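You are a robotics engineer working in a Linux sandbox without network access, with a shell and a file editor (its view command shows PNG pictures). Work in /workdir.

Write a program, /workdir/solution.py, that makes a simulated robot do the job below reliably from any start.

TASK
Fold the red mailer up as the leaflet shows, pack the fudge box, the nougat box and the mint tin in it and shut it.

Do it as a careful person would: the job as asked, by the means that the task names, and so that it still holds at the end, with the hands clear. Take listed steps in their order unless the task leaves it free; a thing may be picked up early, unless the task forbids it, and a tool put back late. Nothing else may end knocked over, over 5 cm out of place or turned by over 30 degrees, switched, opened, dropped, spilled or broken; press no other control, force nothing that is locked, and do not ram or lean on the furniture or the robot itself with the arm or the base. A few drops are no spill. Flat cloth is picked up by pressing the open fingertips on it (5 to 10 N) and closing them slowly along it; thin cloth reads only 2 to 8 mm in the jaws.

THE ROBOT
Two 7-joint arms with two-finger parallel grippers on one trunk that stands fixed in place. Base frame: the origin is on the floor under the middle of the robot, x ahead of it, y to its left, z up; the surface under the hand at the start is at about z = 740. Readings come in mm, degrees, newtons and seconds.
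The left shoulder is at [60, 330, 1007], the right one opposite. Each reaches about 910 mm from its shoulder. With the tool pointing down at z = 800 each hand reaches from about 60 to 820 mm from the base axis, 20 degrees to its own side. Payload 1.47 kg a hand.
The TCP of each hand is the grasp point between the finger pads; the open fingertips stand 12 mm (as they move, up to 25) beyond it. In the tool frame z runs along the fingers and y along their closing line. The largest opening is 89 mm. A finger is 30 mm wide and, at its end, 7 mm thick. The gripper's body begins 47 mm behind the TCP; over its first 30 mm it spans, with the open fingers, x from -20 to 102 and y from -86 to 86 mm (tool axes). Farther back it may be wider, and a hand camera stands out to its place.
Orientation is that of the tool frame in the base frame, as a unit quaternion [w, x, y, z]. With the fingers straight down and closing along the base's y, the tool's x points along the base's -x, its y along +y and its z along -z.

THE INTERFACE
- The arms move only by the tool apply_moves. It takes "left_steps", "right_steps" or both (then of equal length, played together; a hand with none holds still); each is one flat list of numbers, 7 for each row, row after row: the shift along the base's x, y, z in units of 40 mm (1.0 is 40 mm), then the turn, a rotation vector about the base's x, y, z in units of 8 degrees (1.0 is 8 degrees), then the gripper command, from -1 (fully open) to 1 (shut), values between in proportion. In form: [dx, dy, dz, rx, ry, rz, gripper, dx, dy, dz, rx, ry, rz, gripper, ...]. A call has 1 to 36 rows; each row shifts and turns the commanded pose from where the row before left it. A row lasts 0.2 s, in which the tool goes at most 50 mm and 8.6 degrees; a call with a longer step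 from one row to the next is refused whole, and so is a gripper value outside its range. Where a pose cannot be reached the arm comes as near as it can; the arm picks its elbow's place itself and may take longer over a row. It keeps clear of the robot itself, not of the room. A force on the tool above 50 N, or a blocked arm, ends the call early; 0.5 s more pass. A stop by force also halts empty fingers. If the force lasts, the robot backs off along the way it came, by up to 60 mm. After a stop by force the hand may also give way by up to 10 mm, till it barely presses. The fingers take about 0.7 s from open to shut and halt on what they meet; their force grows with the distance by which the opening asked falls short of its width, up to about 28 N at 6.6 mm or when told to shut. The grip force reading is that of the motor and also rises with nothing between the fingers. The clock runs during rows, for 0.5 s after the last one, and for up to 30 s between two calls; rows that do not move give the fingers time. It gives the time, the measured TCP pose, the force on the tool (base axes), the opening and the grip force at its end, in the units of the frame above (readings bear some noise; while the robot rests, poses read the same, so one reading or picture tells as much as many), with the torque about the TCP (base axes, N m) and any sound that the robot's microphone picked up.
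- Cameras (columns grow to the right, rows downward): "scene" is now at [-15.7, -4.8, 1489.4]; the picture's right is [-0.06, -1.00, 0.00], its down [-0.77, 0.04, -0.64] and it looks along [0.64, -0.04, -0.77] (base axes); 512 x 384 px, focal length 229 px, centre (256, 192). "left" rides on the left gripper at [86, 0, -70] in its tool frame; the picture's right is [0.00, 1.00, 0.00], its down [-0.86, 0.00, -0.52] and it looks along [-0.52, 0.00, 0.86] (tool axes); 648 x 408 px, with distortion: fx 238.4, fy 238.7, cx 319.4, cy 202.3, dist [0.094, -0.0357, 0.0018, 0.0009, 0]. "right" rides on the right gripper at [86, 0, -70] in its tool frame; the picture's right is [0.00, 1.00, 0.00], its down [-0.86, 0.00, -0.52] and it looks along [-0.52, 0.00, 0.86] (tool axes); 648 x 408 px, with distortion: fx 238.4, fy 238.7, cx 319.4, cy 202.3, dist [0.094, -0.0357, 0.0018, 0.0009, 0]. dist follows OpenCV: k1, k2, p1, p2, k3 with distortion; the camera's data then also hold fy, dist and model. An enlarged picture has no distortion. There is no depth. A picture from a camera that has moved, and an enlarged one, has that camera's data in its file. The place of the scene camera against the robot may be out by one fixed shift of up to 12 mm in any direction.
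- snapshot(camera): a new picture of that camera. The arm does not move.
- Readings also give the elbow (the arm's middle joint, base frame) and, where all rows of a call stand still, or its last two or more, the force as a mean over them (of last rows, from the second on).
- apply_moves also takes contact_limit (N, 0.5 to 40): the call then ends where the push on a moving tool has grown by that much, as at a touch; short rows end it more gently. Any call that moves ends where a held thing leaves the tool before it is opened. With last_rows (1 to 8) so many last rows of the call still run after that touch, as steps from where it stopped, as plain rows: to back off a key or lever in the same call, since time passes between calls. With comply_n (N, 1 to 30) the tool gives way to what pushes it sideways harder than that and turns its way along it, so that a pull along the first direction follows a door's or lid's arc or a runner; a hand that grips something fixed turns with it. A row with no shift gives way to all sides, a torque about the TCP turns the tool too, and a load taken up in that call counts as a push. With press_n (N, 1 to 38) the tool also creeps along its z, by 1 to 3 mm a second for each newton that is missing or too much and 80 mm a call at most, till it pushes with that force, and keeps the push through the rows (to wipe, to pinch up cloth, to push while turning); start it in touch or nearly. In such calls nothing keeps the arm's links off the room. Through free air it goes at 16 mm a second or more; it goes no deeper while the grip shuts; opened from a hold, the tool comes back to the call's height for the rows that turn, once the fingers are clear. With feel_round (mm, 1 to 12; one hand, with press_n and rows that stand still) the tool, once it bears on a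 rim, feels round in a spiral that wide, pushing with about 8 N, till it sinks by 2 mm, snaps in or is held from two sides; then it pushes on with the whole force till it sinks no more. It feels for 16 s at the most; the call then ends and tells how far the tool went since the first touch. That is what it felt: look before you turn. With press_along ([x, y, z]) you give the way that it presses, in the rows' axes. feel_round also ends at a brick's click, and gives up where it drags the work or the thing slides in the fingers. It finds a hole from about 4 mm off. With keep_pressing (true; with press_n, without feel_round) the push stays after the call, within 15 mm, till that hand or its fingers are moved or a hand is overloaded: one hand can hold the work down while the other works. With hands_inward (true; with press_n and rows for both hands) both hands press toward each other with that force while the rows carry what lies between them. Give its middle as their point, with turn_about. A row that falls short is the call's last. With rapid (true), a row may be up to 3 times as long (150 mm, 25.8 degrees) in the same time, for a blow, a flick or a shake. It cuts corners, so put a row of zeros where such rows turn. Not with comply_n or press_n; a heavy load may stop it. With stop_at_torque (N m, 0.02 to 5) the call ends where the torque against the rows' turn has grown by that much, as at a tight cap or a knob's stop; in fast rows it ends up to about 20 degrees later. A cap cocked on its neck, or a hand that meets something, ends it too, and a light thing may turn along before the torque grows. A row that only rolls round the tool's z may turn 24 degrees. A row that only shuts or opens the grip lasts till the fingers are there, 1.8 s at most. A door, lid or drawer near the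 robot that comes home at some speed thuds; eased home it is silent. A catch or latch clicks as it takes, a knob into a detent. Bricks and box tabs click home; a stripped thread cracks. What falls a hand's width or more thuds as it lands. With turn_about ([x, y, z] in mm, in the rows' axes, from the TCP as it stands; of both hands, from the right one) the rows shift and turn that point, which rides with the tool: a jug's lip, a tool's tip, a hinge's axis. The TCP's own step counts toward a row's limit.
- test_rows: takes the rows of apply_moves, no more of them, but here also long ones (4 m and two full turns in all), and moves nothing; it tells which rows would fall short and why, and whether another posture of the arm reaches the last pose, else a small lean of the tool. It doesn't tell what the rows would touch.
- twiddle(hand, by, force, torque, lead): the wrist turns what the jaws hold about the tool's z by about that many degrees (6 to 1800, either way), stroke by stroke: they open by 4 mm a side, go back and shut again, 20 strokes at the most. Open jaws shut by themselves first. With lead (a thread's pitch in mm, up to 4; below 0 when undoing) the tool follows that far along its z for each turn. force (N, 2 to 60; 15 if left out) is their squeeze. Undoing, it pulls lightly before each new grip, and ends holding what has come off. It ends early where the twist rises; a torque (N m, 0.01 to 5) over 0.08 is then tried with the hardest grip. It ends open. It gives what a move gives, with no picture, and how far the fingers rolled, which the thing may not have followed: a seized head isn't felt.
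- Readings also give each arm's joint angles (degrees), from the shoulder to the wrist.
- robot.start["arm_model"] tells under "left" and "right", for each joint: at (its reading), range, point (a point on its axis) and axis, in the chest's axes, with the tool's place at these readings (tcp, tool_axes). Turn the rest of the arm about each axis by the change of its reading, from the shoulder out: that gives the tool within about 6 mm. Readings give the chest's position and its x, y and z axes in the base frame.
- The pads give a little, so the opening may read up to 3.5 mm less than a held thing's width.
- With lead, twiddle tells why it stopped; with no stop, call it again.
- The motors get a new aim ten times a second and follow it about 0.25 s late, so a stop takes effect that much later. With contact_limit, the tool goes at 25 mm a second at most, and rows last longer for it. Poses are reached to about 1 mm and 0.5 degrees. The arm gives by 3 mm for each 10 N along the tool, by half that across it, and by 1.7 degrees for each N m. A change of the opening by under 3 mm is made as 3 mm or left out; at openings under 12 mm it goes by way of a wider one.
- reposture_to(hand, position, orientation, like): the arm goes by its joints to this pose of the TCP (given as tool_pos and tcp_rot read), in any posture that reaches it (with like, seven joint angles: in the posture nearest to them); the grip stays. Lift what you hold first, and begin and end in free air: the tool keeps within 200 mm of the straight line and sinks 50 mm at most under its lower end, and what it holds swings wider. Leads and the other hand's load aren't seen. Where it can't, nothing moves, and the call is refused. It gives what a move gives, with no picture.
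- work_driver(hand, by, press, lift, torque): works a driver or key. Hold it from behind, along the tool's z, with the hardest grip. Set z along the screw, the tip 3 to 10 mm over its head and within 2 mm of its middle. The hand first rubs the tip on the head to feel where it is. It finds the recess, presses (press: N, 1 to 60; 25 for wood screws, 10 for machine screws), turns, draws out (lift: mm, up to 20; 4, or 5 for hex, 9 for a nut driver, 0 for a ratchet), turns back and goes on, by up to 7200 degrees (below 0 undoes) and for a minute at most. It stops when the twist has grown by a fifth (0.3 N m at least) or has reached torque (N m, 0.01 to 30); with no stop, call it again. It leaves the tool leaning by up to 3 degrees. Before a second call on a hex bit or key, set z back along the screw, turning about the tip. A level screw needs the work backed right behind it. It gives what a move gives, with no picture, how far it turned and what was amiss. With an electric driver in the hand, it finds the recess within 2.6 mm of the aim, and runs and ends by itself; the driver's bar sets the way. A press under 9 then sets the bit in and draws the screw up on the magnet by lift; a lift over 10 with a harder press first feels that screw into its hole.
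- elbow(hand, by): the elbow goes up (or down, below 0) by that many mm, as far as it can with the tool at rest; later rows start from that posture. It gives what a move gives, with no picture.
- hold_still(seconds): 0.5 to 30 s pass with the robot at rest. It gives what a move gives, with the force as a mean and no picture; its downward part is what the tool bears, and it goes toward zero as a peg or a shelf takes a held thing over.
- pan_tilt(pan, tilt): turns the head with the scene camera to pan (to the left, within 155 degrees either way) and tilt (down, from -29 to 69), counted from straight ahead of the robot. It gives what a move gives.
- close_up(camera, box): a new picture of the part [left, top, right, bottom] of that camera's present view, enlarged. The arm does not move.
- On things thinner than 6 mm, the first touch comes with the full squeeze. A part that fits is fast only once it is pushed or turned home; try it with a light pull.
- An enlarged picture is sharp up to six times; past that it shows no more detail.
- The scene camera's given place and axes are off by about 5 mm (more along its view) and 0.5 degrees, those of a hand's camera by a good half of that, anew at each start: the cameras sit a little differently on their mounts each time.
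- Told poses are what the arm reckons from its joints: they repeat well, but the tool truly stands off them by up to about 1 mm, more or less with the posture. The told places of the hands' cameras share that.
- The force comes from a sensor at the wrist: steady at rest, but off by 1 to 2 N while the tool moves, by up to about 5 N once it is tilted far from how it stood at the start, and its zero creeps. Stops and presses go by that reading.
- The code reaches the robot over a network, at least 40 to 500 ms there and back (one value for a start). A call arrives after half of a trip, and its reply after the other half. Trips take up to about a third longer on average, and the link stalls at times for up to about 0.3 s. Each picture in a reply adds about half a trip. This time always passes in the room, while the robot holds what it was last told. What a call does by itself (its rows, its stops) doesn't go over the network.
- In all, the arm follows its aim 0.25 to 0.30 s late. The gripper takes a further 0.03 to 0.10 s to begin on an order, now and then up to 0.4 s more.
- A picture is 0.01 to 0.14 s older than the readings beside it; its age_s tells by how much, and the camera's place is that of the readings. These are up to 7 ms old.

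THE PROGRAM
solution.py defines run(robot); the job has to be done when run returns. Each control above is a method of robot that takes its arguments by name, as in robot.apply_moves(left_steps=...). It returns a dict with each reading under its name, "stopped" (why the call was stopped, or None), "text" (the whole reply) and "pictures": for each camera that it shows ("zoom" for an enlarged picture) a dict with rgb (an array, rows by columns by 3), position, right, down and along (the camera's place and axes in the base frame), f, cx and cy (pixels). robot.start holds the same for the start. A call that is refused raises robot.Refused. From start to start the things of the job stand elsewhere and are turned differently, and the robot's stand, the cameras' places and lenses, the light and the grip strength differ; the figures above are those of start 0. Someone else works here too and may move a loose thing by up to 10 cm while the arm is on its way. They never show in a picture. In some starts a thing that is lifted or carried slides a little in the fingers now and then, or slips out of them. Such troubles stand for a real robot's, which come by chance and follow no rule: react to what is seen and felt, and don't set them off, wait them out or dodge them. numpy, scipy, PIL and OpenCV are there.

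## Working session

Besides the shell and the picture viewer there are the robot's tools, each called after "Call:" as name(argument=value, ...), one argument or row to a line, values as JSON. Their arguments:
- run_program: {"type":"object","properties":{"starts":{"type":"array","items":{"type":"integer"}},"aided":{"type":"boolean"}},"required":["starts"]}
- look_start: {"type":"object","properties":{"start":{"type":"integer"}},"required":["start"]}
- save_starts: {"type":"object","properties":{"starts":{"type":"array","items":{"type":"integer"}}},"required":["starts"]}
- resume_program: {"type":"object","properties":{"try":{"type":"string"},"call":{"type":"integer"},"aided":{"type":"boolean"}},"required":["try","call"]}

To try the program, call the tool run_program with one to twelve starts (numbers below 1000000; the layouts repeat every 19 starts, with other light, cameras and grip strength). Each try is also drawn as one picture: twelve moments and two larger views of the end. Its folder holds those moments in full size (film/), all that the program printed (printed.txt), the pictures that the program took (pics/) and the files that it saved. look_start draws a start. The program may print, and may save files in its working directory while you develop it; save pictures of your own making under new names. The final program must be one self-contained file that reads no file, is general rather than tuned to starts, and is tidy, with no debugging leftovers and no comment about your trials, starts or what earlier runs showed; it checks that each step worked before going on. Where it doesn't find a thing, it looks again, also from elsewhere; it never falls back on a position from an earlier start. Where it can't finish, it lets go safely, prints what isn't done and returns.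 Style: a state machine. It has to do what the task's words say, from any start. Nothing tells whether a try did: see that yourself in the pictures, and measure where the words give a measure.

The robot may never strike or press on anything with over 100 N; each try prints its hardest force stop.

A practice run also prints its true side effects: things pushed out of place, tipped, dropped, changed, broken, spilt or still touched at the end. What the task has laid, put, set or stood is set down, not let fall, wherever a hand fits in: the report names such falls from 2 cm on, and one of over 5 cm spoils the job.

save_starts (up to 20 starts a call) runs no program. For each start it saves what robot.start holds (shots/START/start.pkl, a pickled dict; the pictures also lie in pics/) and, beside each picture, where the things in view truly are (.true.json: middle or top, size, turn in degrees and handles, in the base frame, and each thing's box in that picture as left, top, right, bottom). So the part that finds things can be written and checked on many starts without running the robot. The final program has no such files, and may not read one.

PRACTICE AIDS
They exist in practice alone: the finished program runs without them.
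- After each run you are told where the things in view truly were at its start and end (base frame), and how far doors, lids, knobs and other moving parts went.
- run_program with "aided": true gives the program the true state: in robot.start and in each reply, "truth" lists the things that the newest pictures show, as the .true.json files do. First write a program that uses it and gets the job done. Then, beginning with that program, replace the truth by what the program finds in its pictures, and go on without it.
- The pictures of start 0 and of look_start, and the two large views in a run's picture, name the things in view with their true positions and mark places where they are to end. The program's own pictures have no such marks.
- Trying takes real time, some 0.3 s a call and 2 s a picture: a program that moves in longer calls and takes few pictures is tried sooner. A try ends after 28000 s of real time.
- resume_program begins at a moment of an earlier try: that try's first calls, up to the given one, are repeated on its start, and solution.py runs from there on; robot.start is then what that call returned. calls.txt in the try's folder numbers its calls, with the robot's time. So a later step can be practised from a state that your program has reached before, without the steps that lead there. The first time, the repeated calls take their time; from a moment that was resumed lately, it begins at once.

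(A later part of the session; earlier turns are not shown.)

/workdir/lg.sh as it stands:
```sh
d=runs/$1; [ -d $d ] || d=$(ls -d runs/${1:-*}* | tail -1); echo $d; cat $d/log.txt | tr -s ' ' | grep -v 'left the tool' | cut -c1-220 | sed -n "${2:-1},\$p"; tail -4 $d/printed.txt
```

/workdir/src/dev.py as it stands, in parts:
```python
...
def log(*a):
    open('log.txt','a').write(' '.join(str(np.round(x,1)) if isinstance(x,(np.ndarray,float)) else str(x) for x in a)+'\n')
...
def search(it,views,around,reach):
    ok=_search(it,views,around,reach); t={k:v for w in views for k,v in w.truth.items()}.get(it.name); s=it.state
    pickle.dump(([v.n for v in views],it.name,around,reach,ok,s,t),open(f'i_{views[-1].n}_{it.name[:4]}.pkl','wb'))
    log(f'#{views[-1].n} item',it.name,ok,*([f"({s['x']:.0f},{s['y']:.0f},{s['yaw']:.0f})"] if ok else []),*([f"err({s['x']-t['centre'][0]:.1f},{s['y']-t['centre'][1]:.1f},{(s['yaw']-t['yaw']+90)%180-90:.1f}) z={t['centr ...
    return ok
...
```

```bash
cd /workdir && python3 - <<'E'
import glob,re
for d in sorted(glob.glob('runs/049_*')+glob.glob('runs/050_*')):
    st=None; last={}; sh=[]; clicks=0; pr=[]; errs=[]
    for l in open(d+'/log.txt'):
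        if l.startswith('=='): st=l.split()[2]
        elif ' look ' in l:
            last[st]=l.split('|')[0].split(')')[-1].strip(); sh.append((float(re.search(r'sh=([\d.]+)',l)[1]),st))
            m=re.search(r'err\(([-\d.]+),([-\d.]+)',l)
            if m: errs.append((max(abs(float(m[1])),abs(float(m[2]))),st))
        elif 'click' in l: clicks+=1
        elif ' press ' in l: pr.append(round(float(re.findall(r'[-\d.]+',l.split('[')[1])[2])))
    print(d[5:],*[last.get(k,'') for k in('raise_back_wall','fold_left_ears','fold_right_ears','right_back_wall')],'| clicks',clicks,pr,'minsh',min(sh),'maxerr',max(errs))
E
```

```text
049_start1 fw=75 bw=87 lid=5 bw=70/72 lfe=85/89 lbe=89/84 bw=66/69 rfe=84/88 rbe=88/88 bw=85/88 | clicks 2 [23, 14, 24, 27, 19, 20, 15, 18] minsh (0.7, 'fold_left_ears') maxerr (1.7, 'fold_left_side')
049_start12 fw=78 bw=86 lid=2 bw=69/70 lfe=83/89 lbe=87/81 bw=67/67 rfe=83/88 rbe=86/89 bw=85/85 | clicks 2 [18, 10, 16, 18, 15, 13, 18, 9] minsh (0.66, 'fold_left_side') maxerr (1.1, 'fold_left_side')
049_start13 fw=78 bw=88 lid=2 bw=73/74 lfe=84/88 lbe=88/83 bw=67/68 rfe=84/89 rbe=86/87 bw=85/87 | clicks 2 [16, 11, 15, 19, 17, 15, 14, 15] minsh (0.77, 'pack') maxerr (2.5, 'right_back_wall')
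049_start16 fw=78 bw=89 lid=2 bw=71/71 lfe=84/86 lbe=90/84 bw=67/68 rfe=83/86 rbe=86/89 bw=87/88 | clicks 2 [23, 14, 18, 22, 14, 15, 18, 15] minsh (0.7, 'fold_left_ears') maxerr (1.6, 'fold_left_side')
049_start6 fw=73 bw=88 lid=6 bw=69/72 lfe=84/86 lbe=88/85 bw=68/71 rfe=84/88 rbe=88/91 bw=87/90 | clicks 2 [26, 15, 23, 28, 15, 18, 15, 14] minsh (0.19, 'fold_left_side') maxerr (31.8, 'fold_left_side')
049_start7 fw=79 bw=87 lid=1 bw=69/70 lfe=83/89 lbe=87/85 bw=67/67 rfe=84/87 rbe=85/86 bw=85/85 | clicks 2 [19, 7, 10, 19, 15, 16, 12, 11] minsh (0.74, 'fold_left_ears') maxerr (2.7, 'fold_flap')
049_start8 fw=76 bw=89 lid=2 bw=74/75 lfe=84/89 lbe=90/86 bw=69/70 rfe=84/88 rbe=89/88 bw=87/88 | clicks 2 [21, 16, 22, 24, 18, 22, 15, 15, 13] minsh (0.25, 'fold_wings') maxerr (13.4, 'fold_wings')
049_start9 fw=74 bw=90 lid=2 bw=76/77 lfe=84/88 lbe=87/86 bw=72/73 rfe=82/87 rbe=88/90 bw=89/90 | clicks 2 [17, 10, 12, 24, 15, 16, 15, 11] minsh (0.68, 'fold_left_ears') maxerr (1.3, 'right_back_wall')
050_start19 fw=78 bw=88 lid=2 bw=74/74 lfe=83/87 lbe=88/84 bw=68/69 rfe=83/89 rbe=88/86 bw=86/87 | clicks 2 [19, 13, 18, 22, 18, 16, 21, 18] minsh (0.68, 'fold_left_side') maxerr (1.4, 'fold_left_ears')
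050_start21 fw=78 bw=88 lid=2 bw=75/76 lfe=84/89 lbe=88/83 bw=69/70 rfe=84/88 rbe=88/89 bw=85/87 | clicks 2 [15, 13, 17, 19, 18, 15, 19, 18] minsh (0.75, 'fold_right_ears') maxerr (1.4, 'right_back_wall')
050_start22 fw=78 bw=88 lid=1 bw=77/77 lfe=85/88 lbe=87/86 bw=71/71 rfe=82/89 rbe=86/85 bw=87/87 | clicks 2 [15, 9, 12, 21, 18, 16, 19, 14] minsh (0.77, 'fold_right_ears') maxerr (2.0, 'fold_left_ears')
050_start23 fw=77 bw=89 lid=2 bw=72/73 lfe=83/88 lbe=87/85 bw=67/69 rfe=85/87 rbe=85/89 bw=86/88 | clicks 2 [18, 12, 16, 21, 18, 20, 21, 14, 25, 27, 25] minsh (0.62, 'raise_front_wall') maxerr (3.0, 'fold_wings')
050_start29 fw=79 bw=87 lid=2 bw=71/72 lfe=83/86 lbe=87/85 bw=67/68 rfe=85/86 rbe=85/91 bw=85/87 | clicks 2 [16, 10, 15, 18, 14, 18, 20, 15] minsh (0.71, 'fold_left_side') maxerr (4.9, 'fold_flap')
050_start30 fw=76 bw=88 lid=5 bw=68/71 lfe=84/88 lbe=88/86 bw=66/69 rfe=85/89 rbe=87/89 bw=86/88 | clicks 2 [24, 15, 20, 28, 14, 19, 23, 17] minsh (0.69, 'fold_left_ears') maxerr (2.0, 'fold_left_side')
050_start33 fw=76 bw=89 lid=2 bw=73/74 lfe=83/89 lbe=87/84 bw=68/69 rfe=84/88 rbe=85/88 bw=87/88 | clicks 2 [19, 13, 20, 24, 22, 17, 22, 24] minsh (0.68, 'fold_left_ears') maxerr (1.6, 'right_back_wall')
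050_start34 fw=79 bw=88 lid=2 bw=72/73 lfe=82/87 lbe=87/85 bw=68/68 rfe=83/88 rbe=86/89 bw=85/87 | clicks 2 [16, 10, 13, 20, 14, 18, 20, 17] minsh (0.72, 'fold_left_side') maxerr (1.4, 'fold_left_side')
050_start36 fw=76 bw=88 lid=5 bw=69/72 lfe=85/87 lbe=89/83 bw=67/69 rfe=83/89 rbe=86/89 bw=86/88 | clicks 2 [21, 17, 26, 27, 19, 17, 21, 21] minsh (0.69, 'fold_left_ears') maxerr (1.3, 'raise_back_wall')
050_start37 fw=77 bw=88 lid=3 bw=76/77 lfe=84/87 lbe=89/85 bw=67/69 rfe=84/87 rbe=86/87 bw=84/86 | clicks 2 [20, 11, 14, 23, 16, 17, 22, 18] minsh (0.68, 'fold_left_side') maxerr (3.5, 'fold_flap')
```

```bash
cd /workdir && ls && wc -l src/*.py && bash lg.sh 049_start6 | grep -n -i -A12 -B12 "0.19" | head -80
```

```text
__pycache__
b.py
clm.py
clr.py
clw.py
dev.py
e.py
e1.py
fake.py
last.sh
lay.py
lg.sh
lib0.py
mont.py
mv.py
off.py
pics
post.py
runs
rv.py
shots
sim.py
solution.py
src
src_049
start0
summ.py
t1.py
t2.py
t3.py
t4.py
t5.py
ti.py
vis.py
   218 src/core.py
   165 src/dev.py
   794 src/job.py
   636 src/job_v1.py
   280 src/mech_old.py
   280 src/mech_old2.py
   312 src/vision.py
  2685 total
80-#250 look (468,106,-1.1) sh=0.66 err(-2.3,0.7,-0.1) bw=85/89 low=2 | lid~6/0 rfe~84/89 rwt~90/94 riw~90/85 0.3s
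81-#251 JOINT left [-104 79 83 133 -48 64 -166]
82-#258 held [ 0. -0.1 2.6] [-0.5 -1.5 4. ] 25.5 3.0 fw=90 lbe=89 lfe=89 liw=9 llw=0 low=83 lwt=84 rfe=89 riw=85 row=90 rwt=94
83-#261 held [-0.1 0. 2.7] [ 0.1 -0.3 2. ] 15.2 3.0 fw=90 lbe=89 lfe=89 liw=6 llw=0 low=88 lwt=95 rfe=89 riw=85 row=90 rwt=94
84-#264 held [-0.5 -0.6 1.7] [0.5 0.7 3.3] 44.4 3.0 fw=90 lbe=90 lfe=90 liw=27 low=90 lwt=99 rbe=89 rfe=89 riw=85 row=90 rwt=94
85-#267 held [ 0.2 -1.2 1.3] [-0.2 0. 6.4] 30.7 3.0 fw=90 lbe=90 lfe=90 liw=53 low=90 lwt=99 rbe=89 rfe=89 riw=85 row=90 rwt=94
86-#270 held [ 0.2 -3.9 0. ] [-0.2 2.4 3.8] 22.6 3.3 fw=90 lbe=89 lfe=89 liw=68 low=89 lwt=94 rbe=89 rfe=89 riw=85 row=90 rwt=94
87-#274 held [-0.1 -2.2 -0.3] [-0.1 1.5 1.2] 11.8 3.3 fw=90 lbe=89 lfe=89 liw=104 low=90 lwt=76 rbe=89 rfe=89 riw=85 row=90 rwt=94
88-#276 heard: click
89-#277 grip left 0 9.6 26.0 [ 0.6 1.7 -0.1] fw=90 lbe=89 lfe=89 liw=100 low=90 lwt=81 rbe=89 rfe=89 riw=85 row=90 rwt=94
90-#280 grip left 26 26.3 0.0 [-0.1 -0.3 -0.1] bw=89 fw=90 lbe=89 lfe=89 liw=98 low=90 lwt=81 rfe=89 riw=85 row=90 rwt=94
91-#283 look (469,107,-1.4) sh=0.55 err(-2.5,0.0,-0.4) bw=85/89 low=88 | lid~6/0 lfe~84/89 lwt~90/81 rfe~84/89 rwt~90/94 riw~90/85 0.3s
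92:#283 look (503,110,23.9) sh=0.19 err(31.8,3.0,24.9) bw=99/89 low=101 | lid~6/0 lfe~84/89 lwt~90/81 rfe~84/89 rwt~90/94 riw~90/85 0.3s
93-#285 look (471,108,-0.5) sh=0.72 err(-0.5,0.6,0.5) bw=86/89 low=91 | lid~6/0 lfe~84/89 lwt~90/81 liw~90/98 rfe~84/89 rwt~90/94 riw~90/85 0.3s
94-#288 press left [-5.3 3.5 18.2] z -0.7
95-#290 held [-5.2 3. 18.2] [ 0.6 -1.2 -1.3] 0.0 3.0 fw=90 lbe=90 lfe=90 liw=85 llw=0 low=90 lwt=94 rfe=89 riw=85 row=90 rwt=94
96-== #291 check_sides t=515
97-#294 grip right 36 35.9 0.1 [-0.6 -0.2 0.7] bw=89 fw=90 llw=0 low=90 lwt=94 lid=0 rfe=89 riw=85 rlw=0 row=90 rwt=94
98-#296 drift left [-0.6 -1. -0.7] [0.1 0.1 0.1]
99-#296 drift right [-0.4 2.7 1.3] [ 0.8 -0.3 -0.2]
100-#298 look (470,107,-0.2) sh=0.88 err(-0.3,0.5,-0.2) bw=86 low=89/90 row=88/90 | lfe~84/89 lwt~90/94 liw~90/85 rfe~84/89 rwt~90/94 riw~90/85 0.6s
101-== #298 pack t=522
102-#301 look (470,107,-0.5) sh=0.79 err(0.1,0.1,-0.5) bw=89 lid=1 | lfe~84/89 lwt~90/94 liw~90/85 rfe~84/89 rwt~90/94 riw~90/85 0.5s
103-#301 item fudge box False [401.0, -189.0, 750.0]
104-#303 item fudge box True (401,-189,-92) err(-0.2,-0.3,0.3) z=750.0 tilt=0
```

```bash
cd /workdir && cat b.py && cat src/core.py
```

```text
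"""b.py final | [stop=STATE] [from=RUNPREFIX:CALL] [state=STATE]"""
import sys,glob,base64,py_compile
a=dict(x.split('=') if '=' in x else (x,1) for x in sys.argv[1:])
src=''.join(open(f'src/{f}.py').read()+'\n' for f in('core','vision','job')).rstrip()+'\n'
if 'final' not in a:
    if 'from' in a:
        r,n=a.pop('from').split(':'); a['saved']=base64.b64encode(open(sorted(glob.glob(f'runs/{r}*'))[0]+f'/st_{n}.pkl','rb').read()).decode()
    src+=f'\nCFG={a!r}\n'+open('src/dev.py').read()
open('solution.py','w').write(src); py_compile.compile('solution.py',doraise=True)
"""Fold the red mailer, pack the fudge box, the nougat box and the mint tin in it, and shut it.

The hands' cameras fit a hinged model of the blank to its red outline, which tells where the mailer is and how each
crease stands. Every fold is made past its final angle, since card springs back. Lengths are mm, angles degrees.
"""
from collections import Counter

import cv2
import numpy as np
from scipy.spatial.transform import Rotation

# ---------------------------------------------------------------- geometry

MIRROR = np.diag([1.0, -1.0, 1.0])
AXES = {"x": (1.0, 0.0, 0.0), "y": (0.0, 1.0, 0.0), "z": (0.0, 0.0, 1.0)}
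OPEN = 88.9
POSTURE = [-100.0, 60.0, 92.0, 148.0, 0.0, 45.0, -95.0]  # elbow outward, every joint far from its ends


def sin(deg):
    return np.sin(np.radians(deg))


def cos(deg):
    return np.cos(np.radians(deg))


def rot(axis, deg):
    axis = np.array(AXES[axis] if isinstance(axis, str) else axis, float)
    return Rotation.from_rotvec(axis * np.radians(deg)).as_matrix()


def from_quat(q):
    return Rotation.from_quat([q[1], q[2], q[3], q[0]]).as_matrix()


def turn_between(a, b):
    """Rotation vector, in degrees, that takes orientation a to b."""
    return np.degrees(Rotation.from_matrix(b @ a.T).as_rotvec())


def tool(camera, back=0.0, out=0.0):
    """Fingers down with the camera at that azimuth, the wrist then leaning out (+Y) and back (+X)."""
    return rot("y", back) @ rot("x", -out) @ rot("z", camera) @ np.diag([1.0, -1.0, -1.0])


def tip_length(opening):
    """How far the fingertips stand beyond the TCP; the fingers swing on 55 mm links."""
    return np.sqrt(55.0 ** 2 - (opening / 2 - 8.9) ** 2) - 29.6


class Frame:
    def __init__(self, origin=(0, 0, 0), axes=np.eye(3)):
        self.origin = np.array(origin, float)
        self.axes = np.array(axes, float)

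    @property
    def yaw(self):
        return np.degrees(np.arctan2(self.axes[1, 0], self.axes[0, 0]))

    def out(self, points):
        return np.asarray(points, float) @ self.axes.T + self.origin

    def into(self, points):
        return (np.asarray(points, float) - self.origin) @ self.axes

    def turned(self, axis, deg, about=(0, 0, 0)):
        """The frame turned about one of its own axes, laid through its point `about`."""
        axes = self.axes @ rot(axis, deg)
        return Frame(self.out(about) - axes @ np.array(about, float), axes)


class Pose:
    """The fingertips' middle, shifted by `offset` (tool axes), at `point`; written for the left hand."""

    def __init__(self, point, axes, opening, offset=(0, 0, 0)):
        self.point = np.array(point, float)
        self.axes = axes
        self.opening = opening
        self.offset = np.array(offset, float)

    def moved(self, shift=(0, 0, 0), draw=0.0, opening=None):
        """The same pose shifted, drawn back along the fingers, or with another opening."""
        return Pose(self.point + shift - draw * self.axes[:, 2], self.axes,
                    self.opening if opening is None else opening, self.offset)


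class Trouble(Exception):
    """A step did not work."""


# ---------------------------------------------------------------- arms

class Hand:
    def __init__(self, name, side):
        self.name = name
        self.side = side
        self.flip = np.eye(3) if side > 0 else MIRROR
        self.position = self.axes = self.opening = None

    def target(self, pose, frame):
        """TCP position, axes and opening in the base frame."""
        axes = frame.axes @ self.flip @ pose.axes @ self.flip
        reach = self.flip @ pose.offset + (0, 0, tip_length(pose.opening))
        return frame.out(self.flip @ pose.point) - axes @ reach, axes, pose.opening


class Arms:
    def __init__(self, robot):
        self.robot = robot
        self.left, self.right = Hand("left", 1), Hand("right", -1)
        self.hands = (self.left, self.right)
        self.reply = robot.start
        for hand in self.hands:
            self.adopt(hand)
            hand.opening = float(self.read(hand, "opening"))

    def other(self, hand):
        return self.right if hand is self.left else self.left

    def read(self, hand, what):
        return np.array(self.reply[f"{hand.name}_{what}"], float)

    def adopt(self, hand):
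        hand.position = self.read(hand, "tool_pos")
        hand.axes = from_quat(self.read(hand, "tcp_rot"))

    def tip(self, hand, frame):
        """Where the fingertips are, as a Pose would give it."""
        reach = (0, 0, tip_length(self.read(hand, "opening")))
        point = self.read(hand, "tool_pos") + from_quat(self.read(hand, "tcp_rot")) @ reach
        return hand.flip @ frame.into(point)

    def wait(self, seconds):
        self.reply = self.robot.hold_still(seconds=seconds)

    def move(self, frame, paths, step=30.0, turn=7.5, touch=None):
        """Lead each hand through its poses, `step` mm a row. Returns whether a touch of `touch` N ended it."""
        paths = {hand: path if isinstance(path, list) else [path] for hand, path in paths.items()}
        legs = [{hand: hand.target(path[min(k, len(path) - 1)], frame) for hand, path in paths.items()}
                for k in range(max(map(len, paths.values())))]
        return self.follow(legs, step, turn, touch)

    def shift(self, hand, by):
        self.follow([{hand: (hand.position + by, hand.axes, hand.opening)}], 15.0, 7.5)

    def follow(self, legs, step, turn, touch=None):
        hands = list(legs[0])
        marks = []
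        now = {hand: (hand.position, hand.axes, hand.opening) for hand in hands}
        for leg in legs:
            count = int(np.ceil(max(1.0, *(np.linalg.norm(leg[h][0] - now[h][0]) / step for h in hands),
                                    *(np.linalg.norm(turn_between(now[h][1], leg[h][1])) / turn for h in hands))))
            for k in range(1, count + 1):
                marks.append({h: (now[h][0] + (leg[h][0] - now[h][0]) * k / count,
                                  Rotation.from_rotvec(np.radians(turn_between(now[h][1], leg[h][1])) * k / count)
                                  .as_matrix() @ now[h][1],
                                  now[h][2] + (leg[h][2] - now[h][2]) * k / count) for h in hands})
            now = leg
        for _ in range(6):
            marks, stop = self.play(marks, touch)
            if not stop:
                return False
            if "left the tool" not in stop:
                if touch:
                    return True
                raise Trouble(f"an arm was stopped: {stop}")
        raise Trouble("an arm kept stopping")

    def play(self, marks, touch):
        """Send the marks as rows. Returns those not reached and why."""
        options = {"contact_limit": touch} if touch else {}
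        while marks:
            batch, marks = marks[:36], marks[36:]
            steps = {}
            for hand in batch[0]:
                rows = []
                for mark in batch:
                    position, axes, opening = mark[hand]
                    rows += [*(position - hand.position) / 40, *turn_between(hand.axes, axes) / 8,
                             np.clip(1 - 2 * opening / OPEN, -1, 1)]
                    hand.position, hand.axes, hand.opening = position, axes, opening
                steps[hand.name + "_steps"] = [float(value) for value in rows]
            self.reply = self.robot.apply_moves(**steps, **options)
            if self.reply["stopped"]:
                aims = {hand: (hand.position, hand.axes, hand.opening) for hand in self.hands}
                for hand in self.hands:  # a stop also ends the press of a hand that holds still
                    self.adopt(hand)
                gaps = [sum(np.linalg.norm(mark[h][0] - h.position) + np.linalg.norm(turn_between(h.axes, mark[h][1]))
                            for h in mark) for mark in batch]
                return [{**aims, **mark} for mark in batch[int(np.argmin(gaps)):] + marks], str(self.reply["stopped"])
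            if "out of reach" in self.reply["text"]:
                for hand in batch[0]:
                    self.adopt(hand)
                raise Trouble("a pose is out of reach")
        return [], None

    def unwind(self, hand, frame, pose):
        """Go to a pose in free air, into the posture that leaves the joints the most room."""
        position, axes, _ = hand.target(pose, frame)
        x, y, z, w = Rotation.from_matrix(axes).as_quat()
        self.reply = self.robot.reposture_to(hand=hand.name, position=[float(v) for v in position],
                                             orientation=[float(v) for v in (w, x, y, z)], like=POSTURE)
        self.adopt(hand)

    def settle(self, hand, frame, pose):
        """At a pose in free air, undo what stops and long moves have left: a wandered elbow, or a shifted aim."""
        joints = self.read(hand, "joint angles")
        if abs(joints[4]) > 20 or joints[1] < 0:
            self.unwind(hand, frame, pose)
        elif np.linalg.norm(self.read(hand, "tool_pos") - hand.position) > 1.2:
            self.adopt(hand)

    def grip(self, hand, opening):
        """Move the fingers alone and wait for them. Returns the opening that they come to."""
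        hand.opening = opening
        self.play([{hand: (hand.position, hand.axes, opening)}], None)
        return float(self.read(hand, "opening"))
```

```bash
cd /workdir && cat src/vision.py
```

```text
# ---------------------------------------------------------------- shapes

CARD = 2.5
HALF_X, HALF_Y, WALL, LID, FLAP = 46.5, 88.0, 58.0, 89.5, 53.0


def band(near, far, half):
    return [(-half, near), (half, near), (half, far), (-half, far)]


def across(half_outline):
    """An outline from its left half."""
    return half_outline + [(x, -y) for x, y in reversed(half_outline)]


def arc(x, y, radius, start, end):
    return [(x + radius * cos(a), y + radius * sin(a)) for a in np.linspace(start, end, 6)]


def blank_panels():
    """name: (parent, a point of its crease, the way it lies from there, outline), in the flat blank's frame:
    origin under the floor's middle, X toward the lid, Y to the left."""
    ear = [(49.5, 85), (102, 85), (102, 102), (87, 127.5), (49.5, 127.5)]
    wing = [(188.5, 77), (172, 126), (144, 126), (133, 119), (123, 110), (115, 99), (110, 88), (107, 77)]
    panels = {
        "floor": (None, (0, 0), (1, 0), band(-HALF_Y, HALF_Y, HALF_X)),
        "front wall": ("floor", (-HALF_X, 0), (-1, 0),
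                       across([(-HALF_X, 85.3), (-104.5, 85.3)] + arc(-104.5, 0, 10, 90, 15))),
        "back wall": ("floor", (HALF_X, 0), (1, 0), across([(HALF_X, 85.3), (104.5, 85.3)])),
        "lid": ("back wall", (104.5, 0), (1, 0), across([(104.5, 77.5), (194, 77.5)])),
        "flap": ("lid", (194, 0), (1, 0), across([(194, 72.5)] + arc(226, 51.5, 21, 90, 0))),
    }
    for side, sign in (("left", 1), ("right", -1)):
        for name, parent, crease, outline in (
                ("front ear", "front wall", 85, [(-x, y) for x, y in ear]),
                ("back ear", "back wall", 85, ear),
                ("outer wall", "floor", HALF_Y, band(HALF_Y, 146.5, 48)),
                ("wall top", side + " outer wall", 146.5, band(146.5, 153, 44)),
                ("inner wall", side + " wall top", 153, [(-44, 153), (44, 153), (41, 209.5), (-41, 209.5)]),
                ("wing", "lid", 77, wing)):
            panels[f"{side} {name}"] = (parent, (0, sign * crease), (0, sign), [(x, sign * y) for x, y in outline])
    return panels


PANELS = blank_panels()


def placed(state):
    return Frame((state["x"], state["y"], state["z"]), rot("z", state["yaw"]))


def anticlockwise(outline):
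    outline = np.array(outline, float)
    return outline if cv2.contourArea(outline.astype(np.float32), True) > 0 else outline[::-1]


def mailer_faces(state):
    """Both faces of each panel, with the creases at the state's angles, in the base frame."""
    frames, faces = {None: placed(state)}, []
    for name, (parent, crease, (x, y), outline) in PANELS.items():
        frames[name] = frames[parent].turned((y, -x, 0), state.get(name, 0.0), (*crease, CARD / 2))
        flat = np.pad(anticlockwise(outline), ((0, 0), (0, 1)))
        faces += [frames[name].out(flat + (0, 0, CARD)), frames[name].out(flat[::-1])]
    return faces


def block_faces(size, frame):
    """The faces of a block that stands on the frame's origin."""
    foot = np.pad(np.array(band(-size[1] / 2, size[1] / 2, size[0] / 2)), ((0, 0), (0, 1)))
    top = foot + (0, 0, size[2])
    sides = [np.array([foot[k - 1], foot[k], top[k], top[k - 1]]) for k in range(4)]
    return [frame.out(face) for face in [top, foot[::-1]] + sides]


# ---------------------------------------------------------------- seeing

# A tint weighs red, green and blue so that the sum is positive on that colour alone.
RED, GREEN, BLUE = (1.0, -2.45, 0.8), (-0.7, 1.0, -0.42), (-0.3, -0.6, 1.0)
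MOUNT = ("shift right", "shift down", "shift along", "turn right", "turn down", "turn along")


class View:
    def __init__(self, camera, picture):
        self.camera = camera
        self.rgb = cv2.GaussianBlur(np.asarray(picture["rgb"], np.float32) + 3, (0, 0), 0.7)
        self.position = np.array(picture["position"], float)
        self.axes = np.array([picture["right"], picture["down"], picture["along"]], float).T
        self.focal = np.array([picture["f"], picture.get("fy", picture["f"])], float)
        self.centre = np.array([picture["cx"], picture["cy"]], float) - 0.5
        self.distortion = picture.get("dist", np.zeros(5))

    def project(self, points, state):
        """Pixels of base-frame points, with the camera set on its mount as the state has it."""
        mount = np.array([state.get((self.camera, name), 0.0) for name in MOUNT])
        axes = self.axes @ Rotation.from_rotvec(np.radians(mount[3:])).as_matrix()
        local = (points - self.position - self.axes @ mount[:3]) @ axes
        depth = np.maximum(local[..., 2], 1.0)
        x, y = local[..., 0] / depth, local[..., 1] / depth
        k1, k2, p1, p2, k3 = self.distortion
        r2 = np.minimum(x * x + y * y, 2.8)
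        radial = 1 + r2 * (k1 + r2 * (k2 + r2 * k3))
        bent = [x * radial + 2 * p1 * x * y + p2 * (r2 + 2 * x * x), y * radial + 2 * p2 * x * y + p1 * (r2 + 2 * y * y)]
        return np.clip(np.stack(bent, -1) * self.focal + self.centre, -5000, 5000)

    def level(self, tint):
        return self.rgb @ np.array(tint, np.float32)


def sample(image, pixels):
    """The image at a table of pixels; NaN outside it."""
    pixels = pixels.astype(np.float32)
    return cv2.remap(image.astype(np.float32), pixels[..., 0], pixels[..., 1], cv2.INTER_LINEAR,
                     borderMode=cv2.BORDER_CONSTANT, borderValue=(np.nan,) * 3)


def rim_weights(faces, spacing=5.0):
    """Points round the faces as a mix of their corners, and each point's face."""
    total, rows, owners, first = sum(map(len, faces)), [], [], 0
    for index, face in enumerate(faces):
        for k in range(len(face)):
            count = max(1, round(np.linalg.norm(face[k] - face[k - 1]) / spacing))
            part = (np.arange(count) + 0.5) / count
            mix = np.zeros((count, total))
            mix[:, first + (k - 1) % len(face)], mix[:, first + k] = 1 - part, part
            rows.append(mix)
            owners += [index] * count
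        first += len(face)
    return np.vstack(rows), np.array(owners)


def covering(view, pixels, owners):
    """1 where the faces with these rim pixels lie in the picture."""
    covered = np.zeros(view.rgb.shape[:2], np.float32)
    for index in np.unique(owners):
        cv2.fillPoly(covered, [np.round(pixels[owners == index] * 8).astype(np.int32)], 1, shift=3)
    return covered


def outline(view, state, faces, mix, owners):
    """Which rim points lie on the shape's outline in this view: their indices, pixels and outward normals."""
    corners = np.vstack(faces)
    pixels = view.project(mix @ corners, state)
    starts = np.cumsum([0] + [len(face) for face in faces])
    edges = np.vstack([np.roll(face, -1, 0) - face for face in faces])
    leaving = np.argmax((mix > 0) & (mix[:, np.concatenate(
        [np.roll(np.arange(a, b), -1) for a, b in zip(starts, starts[1:])])] > 0), 1)
    tangent = view.project(mix @ corners + 0.01 * edges[leaving], state) - pixels
    normals = tangent[:, ::-1] * (-1, 1) / (np.linalg.norm(tangent, axis=1, keepdims=True) + 1e-9)
    facing = np.array([cv2.contourArea(pixels[owners == k].astype(np.float32), True) < 0 for k in range(len(faces))])[owners]
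    beyond = sample(covering(view, pixels, owners), pixels[:, None] + normals[:, None] * np.array([[2.0], [3.5]]))
    chosen = np.flatnonzero(facing & (beyond.max(1) < 0.3))
    return chosen, pixels[chosen], normals[chosen]


def edge_offsets(view, tint, pixels, normals, reach):
    """How far along each normal the tint ends; NaN where it doesn't within reach."""
    steps = np.arange(-reach - 2.5, reach + 2.6, 0.5)
    line = pixels[:, None] + normals[:, None] * steps[:, None]
    level = sample(view.level(tint), line)
    drop = np.nan_to_num(level[:, 4:-6] - level[:, 6:-4])
    where = steps[5:-5]
    ends = (level[:, 1:-9] > 0) & (level[:, 9:-1] < 0)
    best = np.argmax(np.where(ends, drop / (1 + (where / reach) ** 2), -1), 1)
    rows = np.arange(len(pixels))
    before, peak, after = (drop[rows, np.clip(best + k, 0, len(where) - 1)] for k in (-1, 0, 1))
    fine = np.clip(0.25 * (after - before) / np.maximum(2 * peak - before - after, 1e-6), -0.5, 0.5)
    return np.where(ends[rows, best] & (peak > 0), where[best] + fine, np.nan)


def fit(views, shape, tint, guess, spread, reaches=(14, 10, 7, 5, 3, 3)):
    """Fit shape(state) to the outline of the tinted area. Only the entries in `spread` change.

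    Returns the state and the share of its outline that the pictures confirm.
    """
    names, widths = list(spread), np.array(list(spread.values()), float)
    mix, owners = rim_weights(shape(guess))

    def state_at(values):
        return {**guess, **{name: guess.get(name, 0.0) + change for name, change in zip(names, values * widths)}}

    values, share = np.zeros(len(names)), 0.0
    for reach in reaches:
        state = state_at(values)
        faces, matches, total = shape(state), [], 0
        for view in views:
            chosen, pixels, normals = outline(view, state, faces, mix, owners)
            if len(chosen):
                offsets = edge_offsets(view, tint, pixels, normals, reach)
                found = np.isfinite(offsets)
                total += len(chosen)
                matches.append((view, mix[chosen[found]], normals[found],
                                (pixels * normals).sum(1)[found] + offsets[found]))
        if sum(len(match[1]) for match in matches) < 12:
            return guess, 0.0

        def misses(at):
            trial = state_at(at)
            corners = np.vstack(shape(trial))
            return np.concatenate([(view.project(rows @ corners, trial) * normals).sum(1) - target
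                                   for view, rows, normals, target in matches])

        miss = misses(values)
        slopes = np.array([misses(values + 0.01 * unit) - miss for unit in np.eye(len(names))]).T / 0.01
        step = np.zeros(len(names))
        for _ in range(6):
            weights = 0.5 / (1 + ((miss + slopes @ step) / (0.3 * reach)) ** 2) ** 2
            step = -np.linalg.solve(slopes.T @ (slopes * weights[:, None]) + np.eye(len(names)),
                                    slopes.T @ (weights * miss) + values)
        values = values + step
        share = np.sum(np.abs(miss + slopes @ step) < 1.5) / total
    return state_at(values), share


def scan(views, fields, state, inside, rims, reach, step, yaws):
    """Slide points (in the state's frame) over the fields, round the state's place.

    Returns the state where the mean inside most exceeds that along every rim, and by how much. A rim is
    given at several heights, and its lowest reading counts.
    """
    shifts = np.stack(np.meshgrid(*(np.arange(-r, r + 1, step) for r in reach), [0.0]), -1).reshape(-1, 1, 3)
    best = (-np.inf, state)
    for yaw in yaws:
        def mean(layers, merge):
            seen = [sample(field, view.project(places + shifts, state)) for view, field in zip(views, fields)
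                    for places in placed({**state, "yaw": yaw}).out(layers)]
            return np.nan_to_num(merge.reduce(seen)).mean(1)

        scores = mean([inside], np.fmax) - np.max([mean(rim, np.fmin) for rim in rims] or [0], 0)
        k = int(np.argmax(scores))
        if scores[k] > best[0]:
            best = (scores[k], {**state, "x": state["x"] + shifts[k, 0, 0], "y": state["y"] + shifts[k, 0, 1], "yaw": yaw})
    return best[1], best[0]


def search_mailer(views, state, reach, turn):
    """Where the mailer, folded as in the state, lies wholly on red."""
    faces = mailer_faces({**state, "x": 0, "y": 0, "z": 0, "yaw": 0})[::2]
    mix, owners = rim_weights(faces, 40.0)
    points = 0.8 * mix @ np.vstack(faces) + 0.2 * np.array([faces[k].mean(0) for k in owners])
    fields = [cv2.GaussianBlur((view.level(RED) > 0).astype(np.float32), (0, 0), 1) for view in views]
    state, _ = scan(views, fields, state, points, [], reach, 14, state["yaw"] + np.arange(-turn, turn + 1, 8))
    return scan(views, fields, state, points, [], (16, 16), 4, state["yaw"] + np.arange(-8, 9, 2))


def bent(crease, angle):
    """A state's entries for a crease at that angle. A side lies flat, hangs open half rolled, or is shut."""
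    if "outer wall" not in crease:
        return {crease: angle}
    upper = 0.0 if angle < 18 else 55.0 if angle < 76 else 90.0
    return {crease: angle, crease.replace("outer wall", "wall top"): upper, crease.replace("outer", "inner"): upper}


def likeliest_bend(views, state, crease, angles):
    """The state with that crease at the angle at which the mailer's shape best covers the red in the pictures."""
    costs, reds = [], [view.level(RED) > 0 for view in views]
    for angle in angles:
        faces, cost = mailer_faces({**state, **bent(crease, angle)}), 0.0
        mix, owners = rim_weights(faces, 15.0)
        for view, red in zip(views, reds):
            covered = covering(view, view.project(mix @ np.vstack(faces), state), owners)
            cost += 0.5 * np.sum(covered[~red]) - np.sum(covered[red])
        costs.append(cost + 2.5 * abs(angle - state[crease]))
    return {**state, **bent(crease, float(angles[int(np.argmin(costs))]))}


class Item:
    """A thing to pack; its tint is None if it is cream, which is merely paler than the wood."""

    def __init__(self, name, size, tint, slot):
        self.name, self.size, self.tint, self.slot = name, size, tint, slot
        self.state = None
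        length, width, height = size
        self.inside = np.array([(x, y, height) for x in np.linspace(-1, 1, 5) * (length / 2 - 5)
                                for y in np.linspace(-1, 1, 3) * (width / 2 - 5)])
        steps = np.linspace(-0.4, 0.4, 4)
        self.rims = [[[(sign * (length / 2 + 8), k * width, z) for k in steps] for z in (0, height)] for sign in (1, -1)]
        self.rims += [[[(k * length, sign * (width / 2 + 8), z) for k in steps] for z in (0, height)] for sign in (1, -1)]

    def field(self, view):
        """About 1 higher on this item's colour than on what may surround it."""
        if self.tint:
            return np.clip(0.5 + 25 * view.level(self.tint) / view.rgb.sum(2), 0, 1)
        paleness = np.log(view.rgb[..., 2] / view.rgb[..., 0])
        other = (view.level(GREEN) > 0) | (paleness > -0.2) | (view.rgb.sum(2) < 150)
        other = cv2.dilate(other.astype(np.uint8), np.ones((3, 3))) > 0
        wood = np.median(paleness[~other & (view.level(RED) < 0)])
        return np.where(other, 0, np.maximum(paleness - wood, -0.1) / 0.25)

    def search(self, views, around, reach):
        """Find the item within `reach` of the state `around`, which also gives the height that it stands at."""
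        found = []
        for view in views:
            field = [cv2.GaussianBlur(self.field(view), (0, 0), 1)]
            state, _ = scan([view], field, around, self.inside, self.rims, reach, 7, np.arange(-90, 90, 12))
            state, score = scan([view], field, state, self.inside, self.rims, (8, 8), 2, state["yaw"] + np.arange(-9, 10, 3))
            if score > 0.25:
                state, share = fit([view], lambda at: block_faces(self.size, placed(at)), self.contrast(view, state, placed(state)),
                                   state, {"x": 4, "y": 4, "yaw": 6}, (6, 4, 3, 3))
                found += [(min(score, 0.8) * share, state)] if share > (0.3 if self.tint else 0.5) else []
        if found:
            self.state = max(found, key=lambda entry: entry[0])[1]
        return bool(found)

    def contrast(self, view, state, frame):
        """The tint that tells the item, standing on that frame, from what surrounds it."""
        def colour(points):
            seen = sample(view.rgb, view.project(frame.out(points), state)[None])[0]
            middle = np.nanmedian(seen / np.linalg.norm(seen, axis=1, keepdims=True), 0)
            return middle / np.linalg.norm(middle)

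        return colour(self.inside) - colour(np.reshape(self.rims, (-1, 3)))
```

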